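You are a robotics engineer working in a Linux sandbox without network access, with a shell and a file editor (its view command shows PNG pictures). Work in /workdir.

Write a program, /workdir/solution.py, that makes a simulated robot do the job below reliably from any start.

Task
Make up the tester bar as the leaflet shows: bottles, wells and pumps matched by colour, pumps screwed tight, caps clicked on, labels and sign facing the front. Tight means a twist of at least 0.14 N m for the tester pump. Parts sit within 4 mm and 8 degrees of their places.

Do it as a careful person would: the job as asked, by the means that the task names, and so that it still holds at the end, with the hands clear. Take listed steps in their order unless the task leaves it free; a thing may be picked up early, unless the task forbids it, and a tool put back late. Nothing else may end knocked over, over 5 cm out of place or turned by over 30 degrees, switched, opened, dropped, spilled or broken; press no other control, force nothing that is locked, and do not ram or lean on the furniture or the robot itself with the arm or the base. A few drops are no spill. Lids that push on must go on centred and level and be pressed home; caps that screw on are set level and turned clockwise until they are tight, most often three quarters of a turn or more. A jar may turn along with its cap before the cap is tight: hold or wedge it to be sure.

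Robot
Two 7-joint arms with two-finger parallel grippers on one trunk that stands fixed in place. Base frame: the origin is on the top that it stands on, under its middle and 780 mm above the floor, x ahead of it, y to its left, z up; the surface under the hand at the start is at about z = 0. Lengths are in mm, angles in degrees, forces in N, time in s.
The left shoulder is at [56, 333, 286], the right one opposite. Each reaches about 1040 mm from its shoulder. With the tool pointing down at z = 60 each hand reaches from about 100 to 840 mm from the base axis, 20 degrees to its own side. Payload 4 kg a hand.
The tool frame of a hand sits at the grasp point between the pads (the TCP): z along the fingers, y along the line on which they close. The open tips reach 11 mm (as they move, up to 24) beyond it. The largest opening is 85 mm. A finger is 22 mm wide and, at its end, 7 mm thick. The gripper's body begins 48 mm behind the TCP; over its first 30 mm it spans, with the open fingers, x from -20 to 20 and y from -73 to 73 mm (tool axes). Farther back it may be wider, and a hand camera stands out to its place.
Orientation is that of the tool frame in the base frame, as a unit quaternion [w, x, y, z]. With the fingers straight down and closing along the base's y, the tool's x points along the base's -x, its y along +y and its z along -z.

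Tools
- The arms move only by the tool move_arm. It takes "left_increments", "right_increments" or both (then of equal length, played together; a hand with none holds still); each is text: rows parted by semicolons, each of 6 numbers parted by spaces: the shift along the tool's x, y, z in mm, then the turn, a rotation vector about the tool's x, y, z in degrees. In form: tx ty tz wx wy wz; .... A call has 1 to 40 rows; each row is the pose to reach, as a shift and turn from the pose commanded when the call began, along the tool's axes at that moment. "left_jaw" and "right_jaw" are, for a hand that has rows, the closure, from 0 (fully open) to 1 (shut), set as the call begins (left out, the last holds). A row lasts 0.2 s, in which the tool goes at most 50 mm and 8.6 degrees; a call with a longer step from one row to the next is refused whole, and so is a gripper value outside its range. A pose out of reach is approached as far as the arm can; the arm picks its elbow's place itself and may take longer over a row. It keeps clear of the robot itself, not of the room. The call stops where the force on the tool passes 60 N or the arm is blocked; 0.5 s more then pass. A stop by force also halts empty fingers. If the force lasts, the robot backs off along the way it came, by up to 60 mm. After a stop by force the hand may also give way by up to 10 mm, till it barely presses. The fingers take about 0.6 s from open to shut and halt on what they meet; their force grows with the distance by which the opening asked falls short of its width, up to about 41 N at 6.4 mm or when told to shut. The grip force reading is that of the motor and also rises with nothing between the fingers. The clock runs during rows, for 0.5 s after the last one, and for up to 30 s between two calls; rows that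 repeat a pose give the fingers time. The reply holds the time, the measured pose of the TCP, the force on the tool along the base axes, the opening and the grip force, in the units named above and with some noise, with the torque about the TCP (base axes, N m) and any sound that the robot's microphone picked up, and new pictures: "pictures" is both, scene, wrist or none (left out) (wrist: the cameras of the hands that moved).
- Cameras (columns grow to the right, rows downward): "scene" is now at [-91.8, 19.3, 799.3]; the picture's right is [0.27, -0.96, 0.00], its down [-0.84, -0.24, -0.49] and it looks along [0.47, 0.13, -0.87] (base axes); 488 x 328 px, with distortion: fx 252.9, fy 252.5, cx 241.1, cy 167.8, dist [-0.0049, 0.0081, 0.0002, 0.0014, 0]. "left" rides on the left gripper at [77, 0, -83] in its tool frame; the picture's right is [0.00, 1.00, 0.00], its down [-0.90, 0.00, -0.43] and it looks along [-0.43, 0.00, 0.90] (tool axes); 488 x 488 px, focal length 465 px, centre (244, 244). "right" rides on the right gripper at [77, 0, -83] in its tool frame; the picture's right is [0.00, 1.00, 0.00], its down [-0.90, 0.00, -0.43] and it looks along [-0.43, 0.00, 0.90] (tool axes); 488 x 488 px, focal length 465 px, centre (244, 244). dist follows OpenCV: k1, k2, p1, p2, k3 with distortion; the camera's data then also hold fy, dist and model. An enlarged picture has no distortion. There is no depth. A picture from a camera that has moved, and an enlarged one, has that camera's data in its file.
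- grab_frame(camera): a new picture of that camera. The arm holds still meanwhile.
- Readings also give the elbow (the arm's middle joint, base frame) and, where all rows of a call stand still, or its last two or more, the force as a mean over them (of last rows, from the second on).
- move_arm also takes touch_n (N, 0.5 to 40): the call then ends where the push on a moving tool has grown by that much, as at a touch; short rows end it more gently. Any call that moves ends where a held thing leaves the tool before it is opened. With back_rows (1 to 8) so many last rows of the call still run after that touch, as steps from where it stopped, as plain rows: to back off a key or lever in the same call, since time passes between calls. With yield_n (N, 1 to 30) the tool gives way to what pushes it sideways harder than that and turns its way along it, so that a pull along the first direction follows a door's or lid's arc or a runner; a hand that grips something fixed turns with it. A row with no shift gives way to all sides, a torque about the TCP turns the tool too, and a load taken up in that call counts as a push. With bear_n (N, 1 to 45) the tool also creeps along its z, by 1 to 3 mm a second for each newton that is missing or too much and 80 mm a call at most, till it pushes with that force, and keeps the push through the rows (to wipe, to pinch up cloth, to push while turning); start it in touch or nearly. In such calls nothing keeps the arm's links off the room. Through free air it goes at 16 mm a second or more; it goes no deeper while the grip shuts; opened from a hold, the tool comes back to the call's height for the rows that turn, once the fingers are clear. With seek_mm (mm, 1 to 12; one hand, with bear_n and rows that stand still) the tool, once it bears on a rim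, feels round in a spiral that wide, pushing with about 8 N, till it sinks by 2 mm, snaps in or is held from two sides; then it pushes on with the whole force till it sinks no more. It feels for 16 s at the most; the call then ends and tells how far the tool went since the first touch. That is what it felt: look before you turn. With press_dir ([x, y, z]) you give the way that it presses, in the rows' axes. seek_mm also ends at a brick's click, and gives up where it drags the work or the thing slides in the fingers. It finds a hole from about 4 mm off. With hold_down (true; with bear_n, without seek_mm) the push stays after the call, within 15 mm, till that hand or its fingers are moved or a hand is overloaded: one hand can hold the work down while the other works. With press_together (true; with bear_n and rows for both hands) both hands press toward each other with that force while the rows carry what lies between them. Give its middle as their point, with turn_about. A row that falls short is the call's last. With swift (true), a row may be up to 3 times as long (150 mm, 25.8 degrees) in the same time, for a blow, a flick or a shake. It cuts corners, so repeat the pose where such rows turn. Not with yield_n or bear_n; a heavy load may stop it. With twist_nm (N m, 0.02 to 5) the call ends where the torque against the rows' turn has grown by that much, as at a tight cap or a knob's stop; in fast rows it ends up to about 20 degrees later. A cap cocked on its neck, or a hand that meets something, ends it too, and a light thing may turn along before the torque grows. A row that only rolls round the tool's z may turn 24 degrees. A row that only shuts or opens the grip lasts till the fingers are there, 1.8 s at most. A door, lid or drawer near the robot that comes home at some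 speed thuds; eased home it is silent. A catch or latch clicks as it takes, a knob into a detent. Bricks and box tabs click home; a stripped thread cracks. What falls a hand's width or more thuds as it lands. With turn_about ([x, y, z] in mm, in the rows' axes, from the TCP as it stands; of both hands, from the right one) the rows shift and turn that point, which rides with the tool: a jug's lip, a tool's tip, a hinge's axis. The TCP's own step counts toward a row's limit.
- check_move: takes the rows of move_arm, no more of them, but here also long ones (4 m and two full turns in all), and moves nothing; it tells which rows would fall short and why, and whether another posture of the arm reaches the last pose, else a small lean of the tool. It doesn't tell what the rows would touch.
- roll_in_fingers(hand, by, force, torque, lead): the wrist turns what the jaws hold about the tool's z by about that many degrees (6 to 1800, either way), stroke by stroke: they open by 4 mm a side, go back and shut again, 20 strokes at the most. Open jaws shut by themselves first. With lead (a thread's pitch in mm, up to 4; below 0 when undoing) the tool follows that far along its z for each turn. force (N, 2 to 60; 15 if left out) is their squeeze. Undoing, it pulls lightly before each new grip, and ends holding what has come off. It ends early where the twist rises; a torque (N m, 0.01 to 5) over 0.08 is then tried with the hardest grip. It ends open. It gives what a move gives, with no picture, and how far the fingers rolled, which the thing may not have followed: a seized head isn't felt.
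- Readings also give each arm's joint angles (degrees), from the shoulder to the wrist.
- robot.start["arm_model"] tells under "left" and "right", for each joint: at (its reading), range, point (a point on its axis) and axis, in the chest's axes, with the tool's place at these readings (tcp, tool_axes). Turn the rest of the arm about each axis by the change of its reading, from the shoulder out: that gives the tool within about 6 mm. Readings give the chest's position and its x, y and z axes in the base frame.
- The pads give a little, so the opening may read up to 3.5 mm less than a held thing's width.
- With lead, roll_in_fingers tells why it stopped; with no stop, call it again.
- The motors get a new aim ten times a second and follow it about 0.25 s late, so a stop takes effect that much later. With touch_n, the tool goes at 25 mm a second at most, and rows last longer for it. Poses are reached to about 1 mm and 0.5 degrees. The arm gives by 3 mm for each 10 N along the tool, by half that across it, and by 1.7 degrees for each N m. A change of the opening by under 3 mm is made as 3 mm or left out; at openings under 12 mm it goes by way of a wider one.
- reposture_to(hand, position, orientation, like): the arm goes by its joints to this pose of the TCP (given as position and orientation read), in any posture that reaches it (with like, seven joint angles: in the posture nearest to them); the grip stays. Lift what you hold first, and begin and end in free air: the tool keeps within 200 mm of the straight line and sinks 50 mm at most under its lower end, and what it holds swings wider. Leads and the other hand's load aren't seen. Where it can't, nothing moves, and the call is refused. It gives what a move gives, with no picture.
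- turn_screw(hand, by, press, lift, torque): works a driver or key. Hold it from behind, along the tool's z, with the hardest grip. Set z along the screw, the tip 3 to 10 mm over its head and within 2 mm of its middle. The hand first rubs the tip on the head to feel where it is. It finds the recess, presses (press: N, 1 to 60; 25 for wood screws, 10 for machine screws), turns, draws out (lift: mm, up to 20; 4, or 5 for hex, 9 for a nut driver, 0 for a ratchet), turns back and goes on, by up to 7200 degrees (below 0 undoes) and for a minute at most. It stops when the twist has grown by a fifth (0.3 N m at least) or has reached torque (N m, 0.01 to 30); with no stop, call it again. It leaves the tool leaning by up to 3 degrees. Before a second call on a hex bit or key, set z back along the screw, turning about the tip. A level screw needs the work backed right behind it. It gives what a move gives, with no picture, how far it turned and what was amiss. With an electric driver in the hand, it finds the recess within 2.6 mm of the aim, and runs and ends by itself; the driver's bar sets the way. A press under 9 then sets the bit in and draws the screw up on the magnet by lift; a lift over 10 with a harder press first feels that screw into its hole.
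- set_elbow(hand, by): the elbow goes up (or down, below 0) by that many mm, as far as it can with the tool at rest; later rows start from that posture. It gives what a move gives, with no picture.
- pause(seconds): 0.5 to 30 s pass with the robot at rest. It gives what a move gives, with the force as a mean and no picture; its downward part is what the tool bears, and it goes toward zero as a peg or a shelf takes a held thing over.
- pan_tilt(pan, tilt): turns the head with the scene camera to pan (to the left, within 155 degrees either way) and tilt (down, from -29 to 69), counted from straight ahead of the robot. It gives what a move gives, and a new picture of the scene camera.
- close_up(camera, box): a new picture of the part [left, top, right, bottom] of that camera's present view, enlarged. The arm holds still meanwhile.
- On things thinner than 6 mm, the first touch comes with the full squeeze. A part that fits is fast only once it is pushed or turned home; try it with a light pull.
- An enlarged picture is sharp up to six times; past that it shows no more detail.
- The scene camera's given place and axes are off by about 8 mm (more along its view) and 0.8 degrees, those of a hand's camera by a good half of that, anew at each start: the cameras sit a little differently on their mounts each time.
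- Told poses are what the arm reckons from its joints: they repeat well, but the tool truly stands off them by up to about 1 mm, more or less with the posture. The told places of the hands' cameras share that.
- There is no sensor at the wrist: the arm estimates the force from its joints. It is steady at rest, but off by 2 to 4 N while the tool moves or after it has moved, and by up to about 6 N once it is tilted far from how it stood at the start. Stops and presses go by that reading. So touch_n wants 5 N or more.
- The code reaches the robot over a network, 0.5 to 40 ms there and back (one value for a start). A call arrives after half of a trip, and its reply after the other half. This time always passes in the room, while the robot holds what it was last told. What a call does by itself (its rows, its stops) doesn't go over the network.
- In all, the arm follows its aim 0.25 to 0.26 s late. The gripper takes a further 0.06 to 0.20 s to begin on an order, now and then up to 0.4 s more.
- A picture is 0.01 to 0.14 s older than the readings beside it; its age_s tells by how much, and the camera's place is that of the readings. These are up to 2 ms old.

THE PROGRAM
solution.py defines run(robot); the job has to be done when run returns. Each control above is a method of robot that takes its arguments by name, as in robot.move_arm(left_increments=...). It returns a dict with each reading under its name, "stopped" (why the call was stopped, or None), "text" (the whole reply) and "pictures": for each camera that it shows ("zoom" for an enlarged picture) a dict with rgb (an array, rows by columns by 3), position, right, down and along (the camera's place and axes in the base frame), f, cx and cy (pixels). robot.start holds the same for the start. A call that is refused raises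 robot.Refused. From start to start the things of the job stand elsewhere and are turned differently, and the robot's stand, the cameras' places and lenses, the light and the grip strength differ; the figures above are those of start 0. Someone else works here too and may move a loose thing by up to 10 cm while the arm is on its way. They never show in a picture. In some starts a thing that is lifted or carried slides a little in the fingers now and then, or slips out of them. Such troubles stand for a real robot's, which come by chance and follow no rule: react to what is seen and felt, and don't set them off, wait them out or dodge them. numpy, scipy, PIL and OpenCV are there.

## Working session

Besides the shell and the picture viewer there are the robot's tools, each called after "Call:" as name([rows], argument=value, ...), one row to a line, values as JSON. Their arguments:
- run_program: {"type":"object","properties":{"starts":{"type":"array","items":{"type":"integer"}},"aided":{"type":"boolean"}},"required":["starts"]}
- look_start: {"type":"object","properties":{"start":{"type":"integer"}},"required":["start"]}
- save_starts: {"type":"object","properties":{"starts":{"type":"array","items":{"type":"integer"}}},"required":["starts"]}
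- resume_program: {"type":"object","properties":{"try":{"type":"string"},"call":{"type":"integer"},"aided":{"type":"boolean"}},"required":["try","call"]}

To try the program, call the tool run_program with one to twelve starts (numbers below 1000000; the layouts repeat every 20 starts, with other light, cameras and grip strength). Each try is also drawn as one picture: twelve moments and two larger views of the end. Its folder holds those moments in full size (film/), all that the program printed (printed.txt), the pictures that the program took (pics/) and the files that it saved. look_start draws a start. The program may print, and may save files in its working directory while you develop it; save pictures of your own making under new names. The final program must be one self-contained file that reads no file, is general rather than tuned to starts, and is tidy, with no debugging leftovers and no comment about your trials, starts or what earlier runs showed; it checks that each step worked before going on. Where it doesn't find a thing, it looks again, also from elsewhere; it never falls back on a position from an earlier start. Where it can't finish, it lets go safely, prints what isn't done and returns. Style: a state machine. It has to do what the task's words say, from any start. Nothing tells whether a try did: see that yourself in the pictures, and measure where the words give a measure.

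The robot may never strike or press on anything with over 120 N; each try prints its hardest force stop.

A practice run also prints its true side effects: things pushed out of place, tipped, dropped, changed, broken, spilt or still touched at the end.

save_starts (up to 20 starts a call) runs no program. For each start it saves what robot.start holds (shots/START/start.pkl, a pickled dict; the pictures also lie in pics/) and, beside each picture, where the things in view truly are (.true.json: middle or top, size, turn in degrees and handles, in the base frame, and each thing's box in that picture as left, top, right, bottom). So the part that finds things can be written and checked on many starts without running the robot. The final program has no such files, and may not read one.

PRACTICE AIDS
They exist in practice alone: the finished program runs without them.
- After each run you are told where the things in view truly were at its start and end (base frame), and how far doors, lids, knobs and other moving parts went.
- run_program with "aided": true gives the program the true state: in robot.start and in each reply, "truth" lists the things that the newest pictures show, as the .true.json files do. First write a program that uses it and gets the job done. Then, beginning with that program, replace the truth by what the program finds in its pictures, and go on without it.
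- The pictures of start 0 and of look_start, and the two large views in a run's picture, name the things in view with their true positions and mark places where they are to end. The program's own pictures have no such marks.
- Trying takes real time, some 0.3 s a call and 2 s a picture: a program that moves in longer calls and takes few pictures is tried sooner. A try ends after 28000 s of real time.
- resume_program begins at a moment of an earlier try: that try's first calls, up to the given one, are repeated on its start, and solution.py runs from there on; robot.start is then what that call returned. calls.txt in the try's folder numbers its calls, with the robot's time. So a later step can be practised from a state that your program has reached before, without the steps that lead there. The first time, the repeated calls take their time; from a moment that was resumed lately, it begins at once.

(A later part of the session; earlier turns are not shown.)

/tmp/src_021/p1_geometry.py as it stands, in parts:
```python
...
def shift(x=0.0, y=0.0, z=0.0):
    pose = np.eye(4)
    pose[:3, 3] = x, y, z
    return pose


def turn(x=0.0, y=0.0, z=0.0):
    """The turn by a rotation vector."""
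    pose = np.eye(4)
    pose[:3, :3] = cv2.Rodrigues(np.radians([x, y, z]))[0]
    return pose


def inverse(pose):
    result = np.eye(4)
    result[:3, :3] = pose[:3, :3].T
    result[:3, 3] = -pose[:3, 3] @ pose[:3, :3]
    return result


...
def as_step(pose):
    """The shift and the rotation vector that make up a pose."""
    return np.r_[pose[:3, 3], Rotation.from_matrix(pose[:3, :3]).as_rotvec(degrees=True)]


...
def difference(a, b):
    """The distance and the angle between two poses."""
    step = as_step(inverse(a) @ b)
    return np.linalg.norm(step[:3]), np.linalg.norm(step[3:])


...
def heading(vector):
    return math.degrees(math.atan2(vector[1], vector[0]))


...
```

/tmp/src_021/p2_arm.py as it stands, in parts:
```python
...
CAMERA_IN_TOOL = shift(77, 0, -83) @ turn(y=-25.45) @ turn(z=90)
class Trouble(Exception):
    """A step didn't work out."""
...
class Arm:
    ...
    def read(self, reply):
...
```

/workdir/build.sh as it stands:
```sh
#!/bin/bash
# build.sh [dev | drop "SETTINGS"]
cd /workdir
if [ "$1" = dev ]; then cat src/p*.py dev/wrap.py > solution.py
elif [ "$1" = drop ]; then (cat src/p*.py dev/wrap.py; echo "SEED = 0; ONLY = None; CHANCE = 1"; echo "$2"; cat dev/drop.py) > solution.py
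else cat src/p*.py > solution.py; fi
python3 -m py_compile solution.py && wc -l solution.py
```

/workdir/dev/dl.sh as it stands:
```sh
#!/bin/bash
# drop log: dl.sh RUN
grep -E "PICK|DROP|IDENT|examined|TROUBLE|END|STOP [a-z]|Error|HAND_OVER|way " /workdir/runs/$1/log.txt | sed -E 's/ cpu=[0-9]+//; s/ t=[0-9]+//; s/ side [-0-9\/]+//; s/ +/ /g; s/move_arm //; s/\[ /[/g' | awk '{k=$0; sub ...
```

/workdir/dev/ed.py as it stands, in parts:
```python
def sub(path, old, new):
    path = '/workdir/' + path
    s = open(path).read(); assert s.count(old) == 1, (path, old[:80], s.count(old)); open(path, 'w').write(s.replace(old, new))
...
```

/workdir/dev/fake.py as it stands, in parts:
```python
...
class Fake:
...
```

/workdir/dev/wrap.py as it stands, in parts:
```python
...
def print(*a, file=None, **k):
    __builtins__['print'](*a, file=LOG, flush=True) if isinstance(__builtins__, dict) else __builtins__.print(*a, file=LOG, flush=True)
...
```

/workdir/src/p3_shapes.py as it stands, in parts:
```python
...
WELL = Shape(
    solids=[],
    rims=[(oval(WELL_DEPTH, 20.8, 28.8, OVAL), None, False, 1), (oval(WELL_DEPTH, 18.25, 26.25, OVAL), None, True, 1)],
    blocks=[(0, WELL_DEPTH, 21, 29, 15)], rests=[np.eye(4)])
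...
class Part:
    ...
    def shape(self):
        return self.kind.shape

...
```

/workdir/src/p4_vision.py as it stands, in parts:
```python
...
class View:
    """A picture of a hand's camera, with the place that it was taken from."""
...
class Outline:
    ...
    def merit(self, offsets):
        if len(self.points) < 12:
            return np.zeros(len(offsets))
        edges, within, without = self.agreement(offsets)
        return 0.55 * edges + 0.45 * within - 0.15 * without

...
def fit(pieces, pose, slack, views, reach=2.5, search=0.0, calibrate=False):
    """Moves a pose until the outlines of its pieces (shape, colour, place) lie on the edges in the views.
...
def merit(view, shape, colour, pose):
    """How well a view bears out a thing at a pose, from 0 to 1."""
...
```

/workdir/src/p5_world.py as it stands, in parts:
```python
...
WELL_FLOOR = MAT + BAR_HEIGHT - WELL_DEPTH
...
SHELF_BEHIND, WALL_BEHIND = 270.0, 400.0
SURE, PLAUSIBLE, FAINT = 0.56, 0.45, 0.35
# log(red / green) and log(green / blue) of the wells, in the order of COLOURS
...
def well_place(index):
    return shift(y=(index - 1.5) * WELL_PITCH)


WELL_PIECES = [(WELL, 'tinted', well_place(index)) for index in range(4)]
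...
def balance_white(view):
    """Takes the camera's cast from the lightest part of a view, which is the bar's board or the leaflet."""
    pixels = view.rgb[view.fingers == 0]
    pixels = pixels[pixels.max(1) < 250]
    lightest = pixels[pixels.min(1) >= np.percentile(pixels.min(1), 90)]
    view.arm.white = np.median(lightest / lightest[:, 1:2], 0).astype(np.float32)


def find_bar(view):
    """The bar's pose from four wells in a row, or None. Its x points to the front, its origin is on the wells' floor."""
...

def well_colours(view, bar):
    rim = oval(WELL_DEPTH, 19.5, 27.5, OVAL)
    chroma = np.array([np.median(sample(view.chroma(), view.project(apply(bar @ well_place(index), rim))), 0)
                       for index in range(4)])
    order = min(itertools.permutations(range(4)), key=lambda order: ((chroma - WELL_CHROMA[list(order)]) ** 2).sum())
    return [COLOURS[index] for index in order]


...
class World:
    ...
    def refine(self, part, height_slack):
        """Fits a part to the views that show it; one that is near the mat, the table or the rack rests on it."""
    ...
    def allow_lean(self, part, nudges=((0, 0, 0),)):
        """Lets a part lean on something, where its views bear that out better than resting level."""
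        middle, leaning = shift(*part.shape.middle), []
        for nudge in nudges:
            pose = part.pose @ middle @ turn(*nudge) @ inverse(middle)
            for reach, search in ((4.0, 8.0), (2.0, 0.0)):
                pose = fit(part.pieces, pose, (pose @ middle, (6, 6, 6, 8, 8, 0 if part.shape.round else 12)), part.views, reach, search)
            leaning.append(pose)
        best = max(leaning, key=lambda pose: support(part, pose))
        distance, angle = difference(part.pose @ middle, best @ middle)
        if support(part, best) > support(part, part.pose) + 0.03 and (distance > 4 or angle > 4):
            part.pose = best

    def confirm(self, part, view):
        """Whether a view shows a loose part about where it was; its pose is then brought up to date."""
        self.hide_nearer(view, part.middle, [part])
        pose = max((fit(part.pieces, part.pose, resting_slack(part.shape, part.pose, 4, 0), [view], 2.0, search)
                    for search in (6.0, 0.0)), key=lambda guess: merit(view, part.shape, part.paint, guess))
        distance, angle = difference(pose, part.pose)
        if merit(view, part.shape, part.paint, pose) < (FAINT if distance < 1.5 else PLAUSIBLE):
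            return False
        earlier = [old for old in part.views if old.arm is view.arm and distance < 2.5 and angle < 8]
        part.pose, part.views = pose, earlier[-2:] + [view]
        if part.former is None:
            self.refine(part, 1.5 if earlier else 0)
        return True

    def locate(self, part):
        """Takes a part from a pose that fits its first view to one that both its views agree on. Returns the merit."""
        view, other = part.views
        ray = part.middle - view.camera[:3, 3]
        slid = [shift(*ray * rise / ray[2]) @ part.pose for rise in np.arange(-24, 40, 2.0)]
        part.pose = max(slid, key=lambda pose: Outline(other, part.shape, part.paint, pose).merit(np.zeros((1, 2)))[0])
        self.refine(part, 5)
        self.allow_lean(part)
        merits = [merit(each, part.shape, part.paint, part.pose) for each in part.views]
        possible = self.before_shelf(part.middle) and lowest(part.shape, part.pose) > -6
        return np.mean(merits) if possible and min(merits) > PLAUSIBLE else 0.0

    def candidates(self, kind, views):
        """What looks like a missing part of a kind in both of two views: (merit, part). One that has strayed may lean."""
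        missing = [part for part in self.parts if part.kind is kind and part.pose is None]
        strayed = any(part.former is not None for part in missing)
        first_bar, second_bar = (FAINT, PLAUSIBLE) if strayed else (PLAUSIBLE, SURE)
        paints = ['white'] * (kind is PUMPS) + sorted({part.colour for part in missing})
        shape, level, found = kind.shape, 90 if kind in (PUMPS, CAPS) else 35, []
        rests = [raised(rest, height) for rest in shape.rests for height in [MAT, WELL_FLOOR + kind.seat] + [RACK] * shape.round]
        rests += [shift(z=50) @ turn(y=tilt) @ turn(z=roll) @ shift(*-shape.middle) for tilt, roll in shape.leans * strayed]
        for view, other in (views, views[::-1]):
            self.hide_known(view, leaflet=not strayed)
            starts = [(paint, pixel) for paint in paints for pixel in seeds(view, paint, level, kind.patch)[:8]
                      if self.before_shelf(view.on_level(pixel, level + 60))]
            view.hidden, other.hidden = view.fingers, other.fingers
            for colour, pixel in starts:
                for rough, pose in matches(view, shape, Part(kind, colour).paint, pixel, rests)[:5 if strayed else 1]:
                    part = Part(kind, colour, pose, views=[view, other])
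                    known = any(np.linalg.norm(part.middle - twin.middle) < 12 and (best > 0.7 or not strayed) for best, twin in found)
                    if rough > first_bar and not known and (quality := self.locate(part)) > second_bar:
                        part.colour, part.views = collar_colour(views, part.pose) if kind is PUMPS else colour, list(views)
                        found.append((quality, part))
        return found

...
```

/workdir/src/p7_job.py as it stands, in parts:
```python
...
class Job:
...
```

```bash
cd /workdir && cat dev/fake.py | head -50; cat runs/027_start36/pics/063_left.json | head -c 900; echo; cat src/p3_shapes.py src/p6_plan.py
```

```text
import sys, glob, pickle, json, time
import numpy as np
np.set_printoptions(suppress=True, precision=1, linewidth=200)
src = ''.join(open(f).read() for f in sorted(glob.glob('/workdir/src/p*.py')))
exec(compile(src, 'sol', 'exec'))
class Fake:
    class Refused(Exception): pass
    def __init__(s, n): s.start = pickle.load(open('/workdir/shots/%d/start.pkl' % n, 'rb'))
def made(n, dx=0, dy=0, upto=3):
    job = Job(Fake(n)); w = job.world
    w.bar = shift(260 + dx, 270 + dy, 24) @ turn(z=180); w.colours = list(COLOURS)
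    w.leaflet = shift(420 - 97 + dx, 255 + dy, 0) @ turn(z=180)
    for k, kind in enumerate(STEPS[:upto]):
        for i in range(4):
            p = w.parts[4 * k + i]; p.pose = w.bar @ well_place(i) @ shift(z=[0, 102, 119][k]); p.loose = False
            job.tasks[4 * k + i].part = p; job.tasks[4 * k + i].done = True
    return job
{"position": [280.9, 271.1, 527.3], "right": [-0.8662, -0.4998, -0.0008], "down": [-0.4998, 0.8662, 0.002], "along": [-0.0003, 0.0022, -1.0], "f": 464.8, "cx": 244.0, "cy": 244.0, "age_s": 0.046}


# ---------------------------------------------------------------- the things

@dataclass(eq=False)
class Shape:
    """What a thing looks like and how much room it takes.

    solids: convex pieces (corners, paint) from the foot up; the paint None stands for the thing's own colour.
    rims: sharp edges (corners, paint, whether it bounds a hole, whether it faces up or down).
    blocks: (low, high, half_x, half_y, corner) for keeping clear of it.
    rests: the poses that it takes on a level top at the origin, the upright one first.
    leans: (tilt, roll about its axis) for the ways in which it may lean on something.
    """
    solids: list
    rims: list
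    blocks: list
    rests: list
    leans: tuple = ()
    round: bool = False
    yaw_step: float = 15.0

    def __post_init__(self):
        self.middle = np.array([0.0, 0.0, (max(self.blocks[0][0], 0) + self.blocks[-1][1]) / 2])
        balls = []
        for low, high, half_x, half_y, _ in self.blocks:
            radius = min(half_x, half_y, (high - low) / 2)
            spans = ((radius - half_x, half_x - radius), (radius - half_y, half_y - radius), (low + radius, high - radius))
            axes = [np.linspace(a, b, 1 + math.ceil((b - a) / 10)) for a, b in spans]
            balls += [(*place, radius + 2) for place in itertools.product(*axes)]
        self.balls = np.array(balls)

    def blocks_at(self, pose):
        return [block(pose, *sizes) for sizes in self.blocks]


def stack(*rings):
    return np.vstack([oval(*ring) for ring in rings])


def lying(middle, height):
    return shift(z=height) @ turn(y=90) @ shift(z=-middle)


OVAL = 2.6
BOTTLE_HEIGHT, WELL_DEPTH, WELL_PITCH, BAR_HEIGHT = 116.0, 26.0, 78.0, 42.0
BOARD_AHEAD, SLOT_AHEAD, SLOT_DEPTH = 17.0, 55.0, 11.0
TUBE_LENGTH = 85.0

BOTTLE = Shape(
    solids=[(stack((2, 15.9, 23.8, OVAL), (90, 15.6, 23.7, OVAL), (95.8, 13.8, 20, 2.3), (101, 11, 11.5)), None),
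            (stack((102, 11.7, 11.7), (116, 10.5, 10.5)), None)],
    rims=[(oval(116, 10.5, 10.5), None, False, 1), (oval(116, 8.8, 8.8), None, True, 1)],
    blocks=[(0, 91, 16, 24, 13), (91, 96, 15, 22, 13), (96, 101, 13, 17, 13), (101, 116, 11.3, 11.3, 11.3)],
    rests=[np.eye(4), lying(58, 16)],
    leans=((25, 0), (55, 0), (115, 0), (155, 0), (30, 90), (60, 90), (90, 90), (115, 90), (90, 40), (90, -40), (30, 45), (30, -45)))
PUMP = Shape(
    solids=[(stack((2, 15, 15), (17.1, 15, 15), (18.3, 13.8, 13.8)), None),
            (stack((18.3, 10.2, 10.2), (27, 10.2, 10.2)), 'white'),
            (stack((32, 8.3, 8.3), (46, 8.3, 8.3), (46.5, 7.8, 7.8)), 'white')],
    rims=[],
    blocks=[(-TUBE_LENGTH, 0, 2.5, 2.5, 2.5), (0, 18, 15.3, 15.3, 15.3), (18, 46, 10.3, 10.3, 10.3)],
    rests=[np.eye(4), lying(23, 15.3)], leans=((30, 0), (60, 0), (120, 0), (155, 0)), round=True)
CAP = Shape(
    solids=[(stack((0, 13.25, 13.25), (32.8, 13.25, 13.25), (33.9, 12.1, 12.1)), None)],
    rims=[], blocks=[(0, 34, 13, 13, 13)],
    rests=[np.eye(4), lying(17, 13)], leans=((30, 0), (60, 0)), round=True)
SIGN = Shape(
    solids=[(np.vstack([rectangle(0, 2, 75), rectangle(42, 2, 75)]), None)],
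    rims=[], blocks=[(0, 42, 2, 75, 0)],
    rests=[np.eye(4), lying(21, 2)], leans=((30, 0), (60, 0), (90, 25), (90, 55), (20, 90)), yaw_step=4.0)
WELL = Shape(
    solids=[],
    rims=[(oval(WELL_DEPTH, 20.8, 28.8, OVAL), None, False, 1), (oval(WELL_DEPTH, 18.25, 26.25, OVAL), None, True, 1)],
    blocks=[(0, WELL_DEPTH, 21, 29, 15)], rests=[np.eye(4)])
SLOT = Shape(
    solids=[],
    rims=[(rectangle(SLOT_DEPTH, 5.4, 78.75), None, False, 1), (rectangle(SLOT_DEPTH, 3.9, 77.25), None, True, 1)],
    blocks=[(0, SLOT_DEPTH, 5.5, 79, 0)], rests=[np.eye(4)])
BOARD = Shape(
    solids=[(np.vstack([rectangle(-16, 50, 160), rectangle(0, 50, 160)]), 'white')],
    rims=[], blocks=[(-16, 0, 51, 161, 0)], rests=[np.eye(4)])
LEAFLET_LEAN = turn(y=-30)
LEAFLET = Shape(
    solids=[(apply(LEAFLET_LEAN @ shift(z=152.5) @ turn(y=90), rectangle(0, 152.5, 211)), 'white')],
    rims=[], blocks=[(0, 305, 2, 211, 0)], rests=[np.eye(4)])


@dataclass(frozen=True)
class Grip:
    side: float           # that the camera is on, counted from the part's front
    height: float         # where on its axis the pads take the part
    width: float          # between the pads
    penalty: float = 0.0
    along: float = 0.0    # how far from the middle, along y
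    exact: bool = True    # the pads set the part straight, so that it can be put into its place
    endwise: bool = False  # the pads close along the part's axis, which has to lie level
    back: float = 14.0    # how far the TCP stays behind that point of the axis


@dataclass(eq=False)
class Kind:
    """How a sort of part is found, held and put in its place."""
    name: str
    shape: Shape
    patch: tuple          # bounds for the area of its patch of paint in a picture
    grips: list
    shut_to: float        # the opening asked to hold it
    most_lean: float      # of the tool against its axis when it is put in
    seat: float           # the height of its foot over the well's floor once it is put in
    entry: float          # how far over that it meets the place's rim
    leftover: float       # the most that may be missing to the seat
    play: float           # how far it may be off to the side and still go in
    slide: float = 28.0   # how far it can slide down in the fingers and still be held
    flips: tuple = ()     # turns that leave its outline as it is; the first swaps its front and its back
    face: np.ndarray = None   # points of the print on its front


ALL_ROUND = range(0, 360, 20)
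BOTTLES = Kind(
    'bottle', BOTTLE, patch=(500, 7500),
    grips=[Grip(side, height, width, penalty + more, exact=width == 32 and height > 60)
           for height, penalty in ((65, 0), (81, 8), (45, 8), (20, 16))
           for side, width, more in ((90, 32, 0), (270, 32, 0), (0, 48, 12), (180, 48, 12))]
    + [Grip(side, 109, 22.5, 40, exact=False) for side in ALL_ROUND],
    shut_to=0, most_lean=53, seat=0, entry=WELL_DEPTH, leftover=14, play=2.4, slide=44, flips=(turn(z=180),),
    face=np.mgrid[15.5:16, -10:10:9j, 56:78:12j].reshape(3, -1).T)
PUMPS = Kind(
    'pump', PUMP, patch=(100, 1100),
    grips=[Grip(side, 11, 30) for side in ALL_ROUND] + [Grip(side, 39, 17, 20, exact=False) for side in ALL_ROUND]
    + [Grip(side, height, 5, 40, exact=False) for height in (-20, -45, -72) for side in ALL_ROUND],
    shut_to=0, most_lean=53, seat=107, entry=9 + TUBE_LENGTH, leftover=4.5, play=1.2)
CAPS = Kind(
    'cap', CAP, patch=(250, 2500),
    grips=[Grip(side, 19, 26.5) for side in ALL_ROUND]
    + [Grip(side, 17, 34, 15, exact=False, endwise=True, back=19) for side in ALL_ROUND],
    shut_to=22, most_lean=53, seat=119, entry=29, leftover=5.5, play=1.2, flips=(shift(z=34) @ turn(y=180),))
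SIGNS = Kind(
    'sign', SIGN, patch=(250, 9000),
    grips=[Grip(side, height, 4, height - 28, along) for side in (90, 270) for height in (28, 37, 41) for along in (0, -8)],
    shut_to=0, most_lean=22, seat=0, entry=SLOT_DEPTH, leftover=7, play=2.0,
    flips=(turn(z=180), shift(z=42) @ turn(x=180), shift(z=42) @ turn(y=180)),
    face=np.mgrid[2:3, -60:60:40j, 15:33:9j].reshape(3, -1).T)
# For passing a sign that lies flat or stands on its head from one hand to the other.
GIVING_GRIPS = [Grip(side + lean, 21, 42, abs(lean) + 4 * (abs(along) != 48), along, endwise=True, back=19 + abs(lean) / 4.5)
                for side in (0, 180) for lean in (0, 12, -12, 24, -24, 36, -36) for along in (-62, -48, -20, 20, 48, 62)]
GIVING_GRIPS += [Grip(side, 14, 4, 0, along) for side in (90, 270) for along in (-48, 48)]
TAKING_GRIPS = [Grip(side, 28, 4, abs(along) / 5, along) for side in (90, 270) for along in (0, -30, 30)]
STEPS = (BOTTLES, PUMPS, CAPS, SIGNS)
THREAD_PITCH, THREAD_TRAVEL = 3.2, 5.0


@dataclass(eq=False)
class Part:
    kind: Kind
    colour: str
    pose: np.ndarray = None     # None while it isn't known where it is
    former: np.ndarray = None   # its last known pose
    views: list = field(default_factory=list)   # those that show it at this pose
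    oriented: bool = False      # its front or its open end has been made out
    loose: bool = True
    searches: int = 0           # that were in vain since it was lost

    def __str__(self):
        return '%s %s' % (self.colour, self.kind.name)

    @property
    def shape(self):
        return self.kind.shape

    @property
    def paint(self):
        return 'tinted' if self.kind is PUMPS else self.colour

    @property
    def pieces(self):
        return [(self.shape, self.paint, np.eye(4))]

    @property
    def middle(self):
        return apply(self.former if self.pose is None else self.pose, self.shape.middle)

    def lose(self):
        self.former, self.pose, self.views = self.pose, None, []
        self.oriented, self.loose, self.searches = False, True, 0


# ---------------------------------------------------------------- choosing grips

LEANS = (0, 8, 15, 22, 30, 37, 45, 53, 60, 75, 90, 105, 120, 135, 150, 165, 180)
HOVER = 75.0
PICK_GAP, RELEASE_GAP = 16.0, 9.0
# Ways to come down on a part, for ever less room: (the fingers' gap, how much shallower they take it, penalty)
APPROACHES = ((PICK_GAP, 0, 0), (6, 0, 20), (4, 5, 45))
STROKES = (120.0, 60.0)
MEETING_SPOTS = [(ahead, along, 170) for ahead in (0, -60) for along in (270, 310)]   # in the bar's frame


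@dataclass
class Plan:
    cost: float
    arm: Arm
    grip: Grip
    hold: np.ndarray            # the tool in the part's frame
    target: np.ndarray = None   # where the part goes
    final: bool = True          # False if it is only set down on the way
    gap: float = PICK_GAP       # how much wider than the part the fingers come down around it
    taker: 'Plan' = None        # for the other hand, if that takes the part over in the air


def hold_on(shape, grip, lean):
    """The tool's pose in a part's frame. Leaning, it takes a small part with less of the pads, to keep their corners up."""
    pads = shift(0, grip.along, grip.height)
    if grip.endwise:
        return pads @ downward(grip.side, 90) @ turn(z=lean) @ shift(z=-grip.back)
    corners = 0 if lean == 0 or not shape.round else 2 if abs(lean) < 10 else 5
    return pads @ downward(grip.side, lean) @ shift(z=-grip.back - corners)


class Planner:
    """Weighs poses of the hands against the arms' reach and the things around, with one part left out."""

    def __init__(self, world, active, part=None, failures=()):
        self.world, self.active, self.part, self.failures = world, active, part, failures
        floor = MAT if part is None or part.pose is None else min(MAT, lowest(part.shape, part.pose))
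        self.solid = Obstacles(world.blocks(part, floor))
        self.doubtful = Obstacles(world.clutter) if world.clutter else None
        self.hands = {}

    def cost_at(self, arm, tool, opening, lift=0.0, grazing=0.0):
        """What speaks against a pose that is reached from `lift` above; infinite if it can't be."""
        leeway = arm.leeway(tool)
        if leeway >= 0 and lift:
            leeway = min(leeway, arm.leeway(raised(tool, lift)))
        if leeway < 0:
            return math.inf
        if opening not in self.hands:
            balls = hand_balls(opening)
            self.hands[opening] = balls[balls[:, 2] > -15], balls[balls[:, 2] <= -15]
        tips, rest = self.hands[opening]
        tip_gap, gap = (self.solid.clearance(tool, balls) + grazing for balls in (tips, rest))
        if tip_gap < 1.0 or gap < 2.0 or lift and self.solid.clearance(raised(tool, HOVER / 2), rest) < 2.0:
            return math.inf
        cost = 5 * math.exp(-tip_gap / 3) + 22 * math.exp(-gap / 7) + 6 * math.exp(-leeway / 3)
        if self.doubtful:
            cost += 25 * math.exp(-max(self.doubtful.clearance(tool, rest), -8) / 8)
        for failed_arm, pose in self.failures:
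            distance, angle = difference(pose, tool)
            cost += 30 * (failed_arm is arm and distance < 25 and angle < 25)
        return cost

    def switch_cost(self, arm):
        return 0.0 if arm is self.active else 8.0

    def best_pose(self, options, opening):
        """The best of (penalty, arm, pose) for an empty hand: (arm, pose)."""
        costs = [penalty + self.switch_cost(arm) + self.cost_at(arm, pose, opening) for penalty, arm, pose in options]
        if min(costs) == math.inf:
            raise Trouble('no hand gets there')
        return options[int(np.argmin(costs))][1:]

    def placing(self, plan, targets, lift):
        """The best of the part's (penalty, target) for a plan's hold: (cost, target)."""
        best = (math.inf, None)
        for penalty, target in targets:
            tool = target @ plan.hold
            cost = penalty + 0.2 * (180 - slant(tool))
            if slant(tool) > 120 and cost < best[0]:
                cost += self.cost_at(plan.arm, tool, plan.grip.width + RELEASE_GAP, lift)
                best = (cost, target) if cost < best[0] else best
        return best

    def picking(self, pose, arm, grips, lean):
        """The best plan for taking the part at a pose with one of some grips, or None."""
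        lift = TUBE_LENGTH + 30 if self.part.kind is PUMPS and slant(pose) < 45 else HOVER
        approaches = APPROACHES if pose is self.part.pose and self.part.former is not None else APPROACHES[:2]
        plans = []
        for grip in grips:
            hold = hold_on(self.part.shape, grip, lean)
            tool = pose @ hold
            if slant(tool) > 120 and abs(tool[2, 1]) < 0.45 and (abs(lean) == 90 or not grip.endwise):
                cost = grip.penalty + 0.2 * (180 - slant(tool)) + 40 * abs(tool[2, 1]) + self.switch_cost(arm)
                for gap, shallower, penalty in approaches:
                    risk = self.cost_at(arm, tool @ shift(z=-shallower), grip.width + gap, lift, 0.8 * shallower)
                    if risk < math.inf:
                        plans.append(Plan(cost + penalty + risk, arm, grip, hold @ shift(z=-shallower), final=False, gap=gap))
                        break
        return min(plans, key=lambda plan: plan.cost, default=None)

    def transfer(self, pose, targets, final):
        """The best way for one hand to take the part from a pose to one of some (penalty, target), or None."""
        kind, best = self.part.kind, None
        lift = max(HOVER, kind.entry + 35) if final else HOVER
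        grips = [grip for grip in kind.grips if grip.exact or not final]
        groups = [list(group) for _, group in itertools.groupby(grips, lambda grip: grip.height if kind.shape.round else grip)]
        for size in LEANS:
            if final and (size > kind.most_lean or best and 0.4 * size > best.cost):
                break
            for lean, arm, group in itertools.product({size, -size}, self.world.arms, groups):
                plan, least = self.picking(pose, arm, group, lean), best.cost if best else math.inf
                if plan and plan.cost < least:
                    cost, plan.target = self.placing(plan, targets, lift)
                    plan.cost, plan.final = plan.cost + cost, final
                    best = plan if plan.cost < least else best
        return best

    def handing_over(self):
        """The best way for one hand to pass the sign to the other, which stands it on the mat; or None."""
        places, best = [(0.0, place) for place in self.resting_places()], None
        for (arm, other), grip, lean in itertools.product(itertools.permutations(self.world.arms), GIVING_GRIPS, (90, -90, 135, -135)):
            plan = self.picking(self.part.pose, arm, [grip], lean)
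            if plan is None or best and plan.cost > best.cost:
                continue
            for spot, roll in itertools.product(MEETING_SPOTS, range(0, 360, 90)):
                tool = shift(*apply(self.world.bar, spot)) @ downward(90 * arm.sign, 45) @ turn(z=roll)
                target = tool @ inverse(plan.hold)
                for taking, slope in itertools.product(TAKING_GRIPS, (0, 45, -45)):
                    taker = Plan(0.0, other, taking, hold_on(SIGN, taking, slope), final=False)
                    second = target @ taker.hold
                    if second[1, 2] * arm.sign > 0.6 and Obstacles(hand_blocks(tool)).clearance(second, hand_balls(30)) > 3:
                        cost, taker.target = self.placing(taker, places, HOVER) if slant(second) > 120 else (math.inf, None)
                        cost += plan.cost + taking.penalty + self.cost_at(arm, tool, grip.width) + self.cost_at(other, second, 4 + PICK_GAP)
                        if cost < (best.cost if best else math.inf):
                            best = Plan(cost, arm, grip, plan.hold, target, False, plan.gap, taker)
        return best

    def places_on_mat(self, rests):
        """Poses for setting the part down in one of some ways on the free mat beyond the bar's inner end."""
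        shape, bar = self.part.shape, self.world.bar
        spots = [apply(bar, [ahead, along, MAT - WELL_FLOOR]) for along in (280, 260, 300, 240, 320) for ahead in (15, 0, 35)]
        point = np.array([[0, 0, 30.0, 0]])
        things = Obstacles(self.world.blocks(self.part, -100) + self.world.clutter)
        spot = max(spots, key=lambda place: min(things.clearance(shift(*place), point), 95))
        poses = [shift(*spot) @ turn(z=heading(bar[:2, 0]) + yaw) @ rest for rest in rests
                 for yaw in ([0] if shape.round and slant(rest) == 0 else (0, 180, 90, 270, 45, 225))]
        return [pose for pose in poses if things.clearance(pose, shape.balls) > 8]

    def resting_places(self):
        rests = self.part.shape.rests
        return self.places_on_mat(rests[1:] if self.part.kind is PUMPS else rests[:1] if self.part.kind is SIGNS else rests)

    def places_as_it_is(self):
        """Places on the mat that keep the part's tilt; it settles by itself once it is let go."""
        pose, shape = self.part.pose, self.part.shape
        return self.places_on_mat([shift(*-self.part.middle[:2], -lowest(shape, pose)) @ pose])

    def freeing(self):
        """A way to get the part out of a tight spot into the open, or None."""
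        places = [(0.0, place) for place in self.places_as_it_is()
                  if np.linalg.norm(apply(place, self.part.shape.middle) - self.part.middle) > 40]
        return self.transfer(self.part.pose, places, False)

    def spun(self, pose):
        """The poses that are as good as a given one."""
        return [pose @ turn(z=yaw) for yaw in ALL_ROUND] if self.part.shape.round else [pose]

    def route(self, goal, stops):
        """The first transfer that brings the part to its goal with so many stops on the mat, or None."""
        loose = [entry for part in self.world.known(self.part) if part.loose for entry in part.shape.blocks_at(part.pose)]
        if loose and not stops and Obstacles(loose).clearance(goal, self.part.shape.balls) < -4:
            return None
        targets, final, places = [(0.0, pose) for pose in self.spun(goal)], True, self.resting_places() if stops else []
        for _ in range(stops):
            onward = [(self.transfer(place, targets, final), place) for place in places]
            targets = [(plan.cost + 10, pose) for plan, place in onward if plan for pose in self.spun(place)]
            final, places = False, [place for plan, place in onward if plan is None]
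        return self.transfer(self.part.pose, targets, final) if targets else None

    def screwing(self, pose):
        """A plan for a clockwise stroke about a pump's axis, and the stroke's length."""
        best = (Plan(math.inf, None, None, None), 0)
        for size, stroke in itertools.product(LEANS[:6], STROKES):
            for lean, arm, grip in itertools.product({size, -size}, self.world.arms, PUMPS.grips):
                cost = 0.6 * size + (STROKES[0] - stroke) / 6 + self.switch_cost(arm)
                if cost > best[0].cost:
                    continue
                hold = hold_on(PUMP, grip, lean)
                tools = [pose @ turn(z=-angle) @ hold for angle in np.arange(0, stroke + 1, 20)]
                if min(arm.leeway(raised(tool, -THREAD_TRAVEL)) for tool in tools) >= 0:
                    rolls = [arm.angles_for(tool)[6] for tool in tools]
                    cost += max(self.cost_at(arm, tool, grip.width + PICK_GAP, HOVER) for tool in tools)
                    cost += abs(rolls[0] - arm.angles[6]) / 200
                    if np.ptp(rolls) < 180 and cost < best[0].cost:
                        best = Plan(cost, arm, grip, hold), stroke
        if best[0].arm is None:
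            raise Trouble('no hand can turn the pump')
        return best
```

```bash
cd /workdir && cat > dev/cal.py <<'EOF'
exec(open('/workdir/dev/fake.py').read())
from PIL import Image
def load(arm, f):
    pic = json.load(open(f + '.json')); pic['rgb'] = np.array(Image.open(f + '.png').convert('RGB'))
    told = shift(*pic['position']); told[:3, :3] = Rotation.from_matrix(np.array([pic['right'], pic['down'], pic['along']]).T).as_matrix()
    arm.pose = told @ inverse(CAMERA_IN_TOOL); arm.opening = 85
    return View(arm, pic)
def cal(run, side, seq, show=False):
    job = Job(Fake(0)); arm = job.arms[side == 'left']
    fs = [f[:-4] for f in sorted(glob.glob('/workdir/runs/%s/pics/*_%s.png' % (run, side)))][1:6]
    views = [load(arm, f) for f in fs]
    balance_white(views[0]); bar = find_bar(views[0])
    if bar is None: return 'no bar'
    for search in seq:
        bar = shift(*bar[:2, 3], WELL_FLOOR) @ turn(z=heading(bar[:2, 0]))
        bar = fit(WELL_PIECES, bar, (bar, (10, 10, 1, 0, 0, 3)), views, 1.5, search, calibrate=True)
        if show: print('   ', search, arm.mount, bar[:3, 3], [round(merit(view, WELL, 'tinted', bar @ well_place(3)), 2) for view in views])
    return arm.mount, bar[:3, 3], [round(merit(view, WELL, 'tinted', bar @ well_place(3)), 2) for view in views]
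if __name__ == '__main__':
    print(cal('027_start36', 'left', (16, 5, 5, 0), True))
    print(cal('027_start36', 'left', (16, 16, 5, 5, 0), True))
    print(cal('027_start36', 'left', (22, 10, 5, 5, 0), True))
EOF
python dev/cal.py; ls runs | wc -l; du -sh runs; df -h /workdir | tail -1
```

```text
    16 [ 0.2 -0.4 -2.1  0.3  0.2  0.2] [261.9 269.   23.5] [0.41, 0.44, 0.54, 0.45, 0.38]
    5 [ 0.1  2.8 -5.3  0.7  0.3  0.3] [261.2 268.5  24. ] [0.52, 0.52, 0.53, 0.43, 0.46]
    5 [-2.1 -0.5 -6.7  0.1  0.8  0.6] [261.8 268.3  23.6] [0.39, 0.52, 0.57, 0.5, 0.47]
    0 [-2.8 -1.8 -7.5 -0.1  0.9  0.3] [261.5 269.   23.6] [0.35, 0.53, 0.54, 0.51, 0.47]
(array([-2.8, -1.8, -7.5, -0.1,  0.9,  0.3]), array([261.5, 269. ,  23.6]), [0.35, 0.53, 0.54, 0.51, 0.47])
    16 [ 0.2 -0.4 -2.1  0.3  0.2  0.2] [261.9 269.   23.5] [0.41, 0.44, 0.54, 0.45, 0.38]
    16 [ 1.4  2.2 -5.8  0.7  0.   0.3] [262.2 268.7  23.9] [0.52, 0.52, 0.52, 0.45, 0.47]
    5 [-1.7 -1.  -7.   0.   0.7  0.4] [261.9 268.5  24. ] [0.38, 0.52, 0.55, 0.5, 0.46]
    5 [ -0.6  -1.8 -14.6  -0.    0.2  -0.1] [260.5 270.6  24.3] [0.7, 0.87, 0.89, 0.94, 0.89]
    0 [ -0.6  -1.8 -14.6  -0.    0.2  -0.1] [260.5 270.6  24.3] [0.7, 0.87, 0.89, 0.94, 0.88]
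(array([ -0.6,  -1.8, -14.6,  -0. ,   0.2,  -0.1]), array([260.5, 270.6,  24.3]), [0.7, 0.87, 0.89, 0.94, 0.88])
    22 [ 0.2 -0.5 -2.   0.2  0.1  0.3] [262.  269.   23.4] [0.41, 0.45, 0.53, 0.44, 0.39]
    10 [ 1.3  1.6 -5.8  0.5  0.1  0. ] [261.6 268.7  23.8] [0.46, 0.52, 0.47, 0.45, 0.47]
    5 [ 1.3 -0.1 -9.4  0.3  0.  -0.1] [260.7 269.   23.2] [0.55, 0.58, 0.62, 0.52, 0.5]
    5 [ -0.6  -1.8 -14.6  -0.    0.2  -0.1] [260.5 270.6  24.3] [0.7, 0.87, 0.89, 0.94, 0.88]
    0 [ -0.6  -1.8 -14.6  -0.    0.2  -0.1] [260.5 270.6  24.3] [0.7, 0.87, 0.89, 0.94, 0.89]
(array([ -0.6,  -1.8, -14.6,  -0. ,   0.2,  -0.1]), array([260.5, 270.6,  24.3]), [0.7, 0.87, 0.89, 0.94, 0.89])
65
2.2G	runs
/dev/vda        252G  3.6G   78G   5% /
```

```bash
cd /workdir && cat > /tmp/c2.py <<'EOF'
__name__ = 'x'
exec(open('/workdir/dev/cal.py').read())
import os
seen = set()
for run in sorted(os.listdir('/workdir/runs'))[::-1]:
    st = run.split('start')[-1]
    if st in seen or int(run[:3]) < 12: continue
    seen.add(st)
    for side in ('right', 'left'):
        job = Job(Fake(0)); arm = job.arms[side == 'left']
        fs = [f[:-4] for f in sorted(glob.glob('/workdir/runs/%s/pics/*_%s.png' % (run, side)))][1:6]
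        if len(fs) < 5: continue
        views = [load(arm, f) for f in fs]
        balance_white(views[0]); bar0 = find_bar(views[0])
        if bar0 is None: print(run, side, 'no bar'); continue
        out = []
        for depth in (0, -10, 10):
            arm.mount = np.array([0, 0, depth, 0, 0, 0.]); bar = bar0
            for search in (16, 5, 5, 0):
                bar = shift(*bar[:2, 3], WELL_FLOOR) @ turn(z=heading(bar[:2, 0]))
                bar = fit(WELL_PIECES, bar, (bar, (10, 10, 1, 0, 0, 3)), views, 1.5, search, calibrate=True)
            ms = [merit(view, WELL, 'tinted', bar @ well_place(3)) for view in views]
            out.append('%5.1f (%.2f %.2f)' % (arm.mount[2], min(ms), np.mean(ms)))
        print(run, side[0], *out, flush=True)
EOF
time python /tmp/c2.py
```

```text
Traceback (most recent call last):
  File "/tmp/c2.py", line 2, in <module>
    exec(open('/workdir/dev/cal.py').read())
    ~~~~^^^^^^^^^^^^^^^^^^^^^^^^^^^^^^^^^^^^
  File "<string>", line 1, in <module>
  File "<string>", line 5, in <module>
  File "sol", line 1168, in <module>
AttributeError: 'NoneType' object has no attribute '__dict__'. Did you mean: '__dir__'?

real	0m0.428s
user	0m0.579s
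sys	0m0.036s
```

```bash
cd /workdir && sed -i "s/    taker: 'Plan' = None        # for the other hand/    taker: object = None        # the plan for the other hand/" src/p6_plan.py && grep -n "taker: " src/p6_plan.py && time python /tmp/c2.py
```

```text
23:    taker: object = None        # the plan for the other hand, if that takes the part over in the air
027_start48 r   3.5 (0.69 0.83)   3.5 (0.69 0.83)   3.4 (0.69 0.83)
027_start48 l   5.3 (0.65 0.85)   5.4 (0.66 0.85)   5.3 (0.66 0.85)
027_start38 r  -5.7 (0.54 0.76)  -5.7 (0.54 0.76)  -5.7 (0.53 0.76)
027_start38 l -11.2 (0.78 0.85) -11.2 (0.78 0.85)  -0.8 (0.45 0.52)
027_start37 r   9.4 (0.68 0.81)   9.4 (0.68 0.81)   9.4 (0.68 0.81)
027_start37 l  12.1 (0.71 0.85)   3.6 (0.42 0.51)  12.1 (0.71 0.85)
027_start36 r   5.4 (0.50 0.77)   5.4 (0.50 0.77)   5.4 (0.50 0.77)
027_start36 l  -7.5 (0.35 0.48) -14.6 (0.70 0.86)   5.0 (0.34 0.41)
027_start35 r -10.0 (0.68 0.81) -10.0 (0.68 0.81) -10.0 (0.68 0.81)
027_start35 l   1.6 (0.67 0.86)   1.6 (0.67 0.86)   1.6 (0.67 0.86)
027_start32 r  -1.1 (0.66 0.81)  -1.1 (0.66 0.81)  -1.1 (0.66 0.81)
027_start32 l   3.0 (0.72 0.85)   3.0 (0.72 0.85)   3.0 (0.72 0.85)
023_start54 r  -4.3 (0.69 0.82)  -4.4 (0.69 0.82)  -4.4 (0.69 0.82)
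023_start54 l  10.7 (0.71 0.85)  10.7 (0.71 0.85)  10.7 (0.71 0.85)
023_start29 r   4.6 (0.67 0.84)   4.6 (0.67 0.84)   4.6 (0.66 0.84)
023_start29 l  -9.7 (0.66 0.83)  -9.7 (0.67 0.83)  -0.4 (0.49 0.54)
023_start28 r  -4.7 (0.68 0.80)  -4.7 (0.68 0.80)  -4.7 (0.68 0.80)
023_start28 l  -6.6 (0.65 0.84)  -6.6 (0.64 0.84)  -6.6 (0.64 0.84)
023_start27 r  -9.7 (0.55 0.79)  -9.7 (0.55 0.79)  -3.3 (0.51 0.52)
023_start27 l  -3.6 (0.72 0.84)  -3.6 (0.72 0.84)  -3.6 (0.72 0.84)
023_start21 r   2.3 (0.70 0.83)   2.3 (0.69 0.83)   2.3 (0.69 0.83)
023_start21 l  -1.9 (0.68 0.85)  -1.9 (0.68 0.86)  -1.9 (0.68 0.85)
022_start8 r  -6.7 (0.65 0.80)  -6.8 (0.65 0.79)  -6.8 (0.65 0.79)
022_start8 l   5.5 (0.71 0.86)   5.6 (0.71 0.86)   5.5 (0.71 0.86)
022_start2 r   3.8 (0.77 0.82)   3.8 (0.78 0.83)   3.8 (0.77 0.82)
022_start2 l   3.9 (0.79 0.85)   3.9 (0.78 0.85)   3.9 (0.78 0.85)
022_start0 r  -1.4 (0.58 0.80)  -1.4 (0.58 0.80)  -1.4 (0.58 0.80)
022_start0 l  -1.5 (0.68 0.86)  -1.5 (0.68 0.86)  -1.5 (0.68 0.86)
021_start16 r  -3.0 (0.69 0.82)  -3.0 (0.68 0.82)  -3.0 (0.68 0.82)
021_start16 l  -6.0 (0.68 0.85)  -6.0 (0.68 0.85)   0.9 (0.51 0.54)
019_start4 r  -4.9 (0.64 0.82)  -4.9 (0.64 0.82)  -4.9 (0.64 0.82)
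019_start4 l -10.0 (0.72 0.87) -10.0 (0.72 0.87)  -0.6 (0.52 0.55)
019_start14 r   4.8 (0.71 0.81)   4.7 (0.72 0.81)   4.8 (0.72 0.81)
019_start14 l  -2.2 (0.68 0.85)  -2.2 (0.68 0.85)  -2.2 (0.68 0.85)
019_start1 r -17.3 (0.60 0.69) -17.2 (0.60 0.69) -17.2 (0.60 0.69)
019_start1 l -13.1 (0.70 0.86) -13.1 (0.70 0.86)   0.0 (0.42 0.48)
018_start6 r  -3.8 (0.62 0.82)  -3.8 (0.61 0.82)  -3.8 (0.61 0.82)
018_start6 l   2.5 (0.76 0.86)   2.5 (0.76 0.86)   2.5 (0.77 0.87)
018_start5 r  -0.2 (0.65 0.84)  -0.2 (0.65 0.84)  -0.2 (0.65 0.84)
018_start5 l   2.5 (0.63 0.83)   2.5 (0.64 0.83)   2.5 (0.63 0.83)
014_start3 r  -6.7 (0.65 0.81)  -6.7 (0.63 0.80)  -6.7 (0.65 0.81)
014_start3 l   7.2 (0.71 0.86)   7.2 (0.71 0.86)   7.2 (0.71 0.86)
014_start11 r   0.7 (0.71 0.83)   0.7 (0.71 0.83)   0.7 (0.71 0.83)
014_start11 l   4.5 (0.71 0.85)   4.5 (0.71 0.85)   4.5 (0.71 0.85)
real	3m5.569s
user	3m3.412s
sys	0m3.052s
```

```bash
cd /workdir && cat dev/ed.py && cat > /tmp/e1.py <<'EOF'
import sys; sys.path.insert(0, '/workdir/dev')
from ed import *
sub('p7_job.py', """        for search in (16, 5, 5, 0):
            bar = shift(*bar[:2, 3], WELL_FLOOR) @ turn(z=heading(bar[:2, 0]))
            bar = fit(WELL_PIECES, bar, (bar, (10, 10, 1, 0, 0, 3)), views, 1.5, search, calibrate=True)
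        if min(merit(view, WELL, 'tinted', bar @ well_place(3)) for view in views) < PLAUSIBLE:
            raise Trouble('the views of the bar disagree')
""", """        quality, bar, arm.mount = fit_mount(bar, views)
        if quality < SURE:
            raise Trouble('the views of the bar disagree')
""")
sub('p5_world.py', """def well_colours(view, bar):""", '''def fit_mount(rough, views):
    """The bar's pose and the camera's place on its hand that explain some views best: (merit, pose, mount)."""
    arm, fits = views[0].arm, []
    for depth in (0, -10, 10, -20, 20):
        bar, arm.mount = rough, as_step(shift(z=depth))
        for search in (16, 5, 5, 0):
            bar = shift(*bar[:2, 3], WELL_FLOOR) @ turn(z=heading(bar[:2, 0]))
            bar = fit(WELL_PIECES, bar, (bar, (10, 10, 1, 0, 0, 3)), views, 1.5, search, calibrate=True)
        fits.append((np.mean([merit(view, WELL, 'tinted', bar @ well_place(3)) for view in views]), bar, arm.mount))
        if fits[-1][0] > CERTAIN:
            break
    return max(fits, key=lambda entry: entry[0])


def well_colours(view, bar):''')
sub('p5_world.py', "SURE, PLAUSIBLE, FAINT = 0.56, 0.45, 0.35", "CERTAIN, SURE, PLAUSIBLE, FAINT = 0.7, 0.56, 0.45, 0.35")
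sub('p5_world.py', "(best > 0.7 or not strayed)", "(best > CERTAIN or not strayed)")
sub('p5_world.py', """    def locate(self, part):""", """    def locate(self, part, strayed):""")
sub('p5_world.py', """        self.refine(part, 5)
        self.allow_lean(part)
        merits""", """        self.refine(part, 5)
        if strayed:
            self.allow_lean(part)
        merits""")
sub('p5_world.py', "self.locate(part))", "self.locate(part, strayed))")
EOF
python /tmp/e1.py && grep -n "strayed" src/p5_world.py; dev/dl.sh 027_start36 | tail -22 | cut -c1-200; dev/dl.sh 027_start35 | tail -12 | cut -c1-200
```

```text
def sub(path, old, new):
    path = '/workdir/' + path
    s = open(path).read(); assert s.count(old) == 1, (path, old[:80], s.count(old)); open(path, 'w').write(s.replace(old, new))
def between(path, start, end, new):
    path = '/workdir/' + path
    s = open(path).read(); assert s.count(start) == 1, (path, start, s.count(start))
    i = s.index(start); j = s.index(end, i + 1); open(path, 'w').write(s[:i] + new + s[j:])
TROUBLE #729 pick the fingers did not close well on the blue cap
 #752 IDENT blue cap [230.7 -186.7 25. ] slant 0 m 0.72 TRUE [([231.0, -188.0, 25.0], 0)]
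 #763 examined blue cap [230.2 -187.1 25. ] slant 0 m [0.67, 0.67, 0.84, 0.79] TRUE [0.8 -0.9 0. ] tilt 0
#768 PICK left blue cap at [229.9 -187.3 25. ] slant 0 w26.69 cost 3 lean 0/0 final well 1
 #781 way 233
#802 PICK left blue cap at [280.3 -165.6 26.1] slant 5 w26.69 cost 9 lean 7/8 final well 2
TROUBLE #808 pick the blue cap is no longer where it was
 #831 IDENT blue cap [280.4 -167.5 25. ] slant 0 m 0.91 TRUE [([281.0, -168.0, 25.0], 0)]
 #840 examined blue cap [280.3 -167.4 25. ] slant 0 m [0.98, 0.83, 0.7, 0.69] TRUE [0.7 -0.6 0. ] tilt 0
#845 PICK left blue cap at [280. -167.1 25. ] slant 0 w26.69 cost 3 lean 0/0 final well 2
 #859 way 233
#894 PICK left blue cap at [280.2 -240.6 26.1] slant 5 w26.69 cost 17 lean 5/0 final well 3
TROUBLE #899 pick the blue cap is no longer where it was
 #918 IDENT blue cap [280.2 -238.7 25. ] slant 0 m 0.84 TRUE [([281.0, -240.0, 25.0], 0)]
 #928 examined blue cap [280.1 -239.2 25. ] slant 0 m [0.87, 0.72, 0.77, 0.68] TRUE [0.9 -0.8 0. ] tilt 0
#934 PICK left blue cap at [280.2 -239.4 25. ] slant 0 w26.69 cost 16 lean 0/0 final well 3
 #948 way 232
#978 PICK left red sign at [245.3 574.6 29. ] slant 0 w4.28 cost 43 lean 0/0 STAGE well None
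 #990 way 250
#1012 PICK right red sign at [243.6 -8.1 29. ] slant 0 w4.37 cost 33 lean 0/0 final well None
 #1029 way 260
END calls 1078 pics 136 []
 #683 examined blue cap [281.3 -168.8 25. ] slant 0 m [0.96, 0.81, 0.73, 0.7] TRUE [-0.3 0.8 0. ] tilt 0
#688 PICK left blue cap at [281. -168.9 25. ] slant 0 w26.69 cost 5 lean 0/0 final well 1
 #701 way 233
#737 PICK left blue cap at [281.4 -241. 25. ] slant 0 w26.69 cost 19 lean 8/8 final well 2
 #750 way 234
#783 PICK left blue cap at [203. -162.3 21.3] slant 90 w26.69 cost 26 lean 37/53 final well 3
 #797 way 230
#841 PICK left red sign at [245.8 574.3 29. ] slant 0 w4.28 cost 42 lean 0/0 STAGE well None
 #854 way 250
#876 PICK right red sign at [246.1 -12.4 29. ] slant 0 w4.37 cost 31 lean 0/0 final well None
 #896 way 260
END calls 945 pics 109 []Traceback (most recent call last):
  File "/tmp/e1.py", line 3, in <module>
    sub('p7_job.py', """        for search in (16, 5, 5, 0):
    ~~~^^^^^^^^^^^^^^^^^^^^^^^^^^^^^^^^^^^^^^^^^^^^^^^^^^^^^
                bar = shift(*bar[:2, 3], WELL_FLOOR) @ turn(z=heading(bar[:2, 0]))
                ^^^^^^^^^^^^^^^^^^^^^^^^^^^^^^^^^^^^^^^^^^^^^^^^^^^^^^^^^^^^^^^^^^
    ...<5 lines>...
                raise Trouble('the views of the bar disagree')
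                ^^^^^^^^^^^^^^^^^^^^^^^^^^^^^^^^^^^^^^^^^^^^^^
    """)
    ^^^^
  File "/workdir/dev/ed.py", line 3, in sub
    s = open(path).read(); assert s.count(old) == 1, (path, old[:80], s.count(old)); open(path, 'w').write(s.replace(old, new))
        ~~~~^^^^^^
FileNotFoundError: [Errno 2] No such file or directory: '/workdir/p7_job.py'
```

```bash
cd /workdir && sed -i "s/sub('p/sub('src\/p/" /tmp/e1.py && cat >> /tmp/e1.py <<'EOF'
sub('src/p5_world.py', "(distance > 4 or angle > 4)", "(distance > 4 or angle > 8)")
sub('src/p5_world.py', """        distance, angle = difference(pose, part.pose)
        if merit(""", """        pose = pose @ turn(z=-as_step(inverse(part.pose) @ pose)[5] * part.shape.round)
        distance, angle = difference(pose, part.pose)
        if merit(""")
EOF
python /tmp/e1.py && ./build.sh dev
```

```text
2231 solution.py
```

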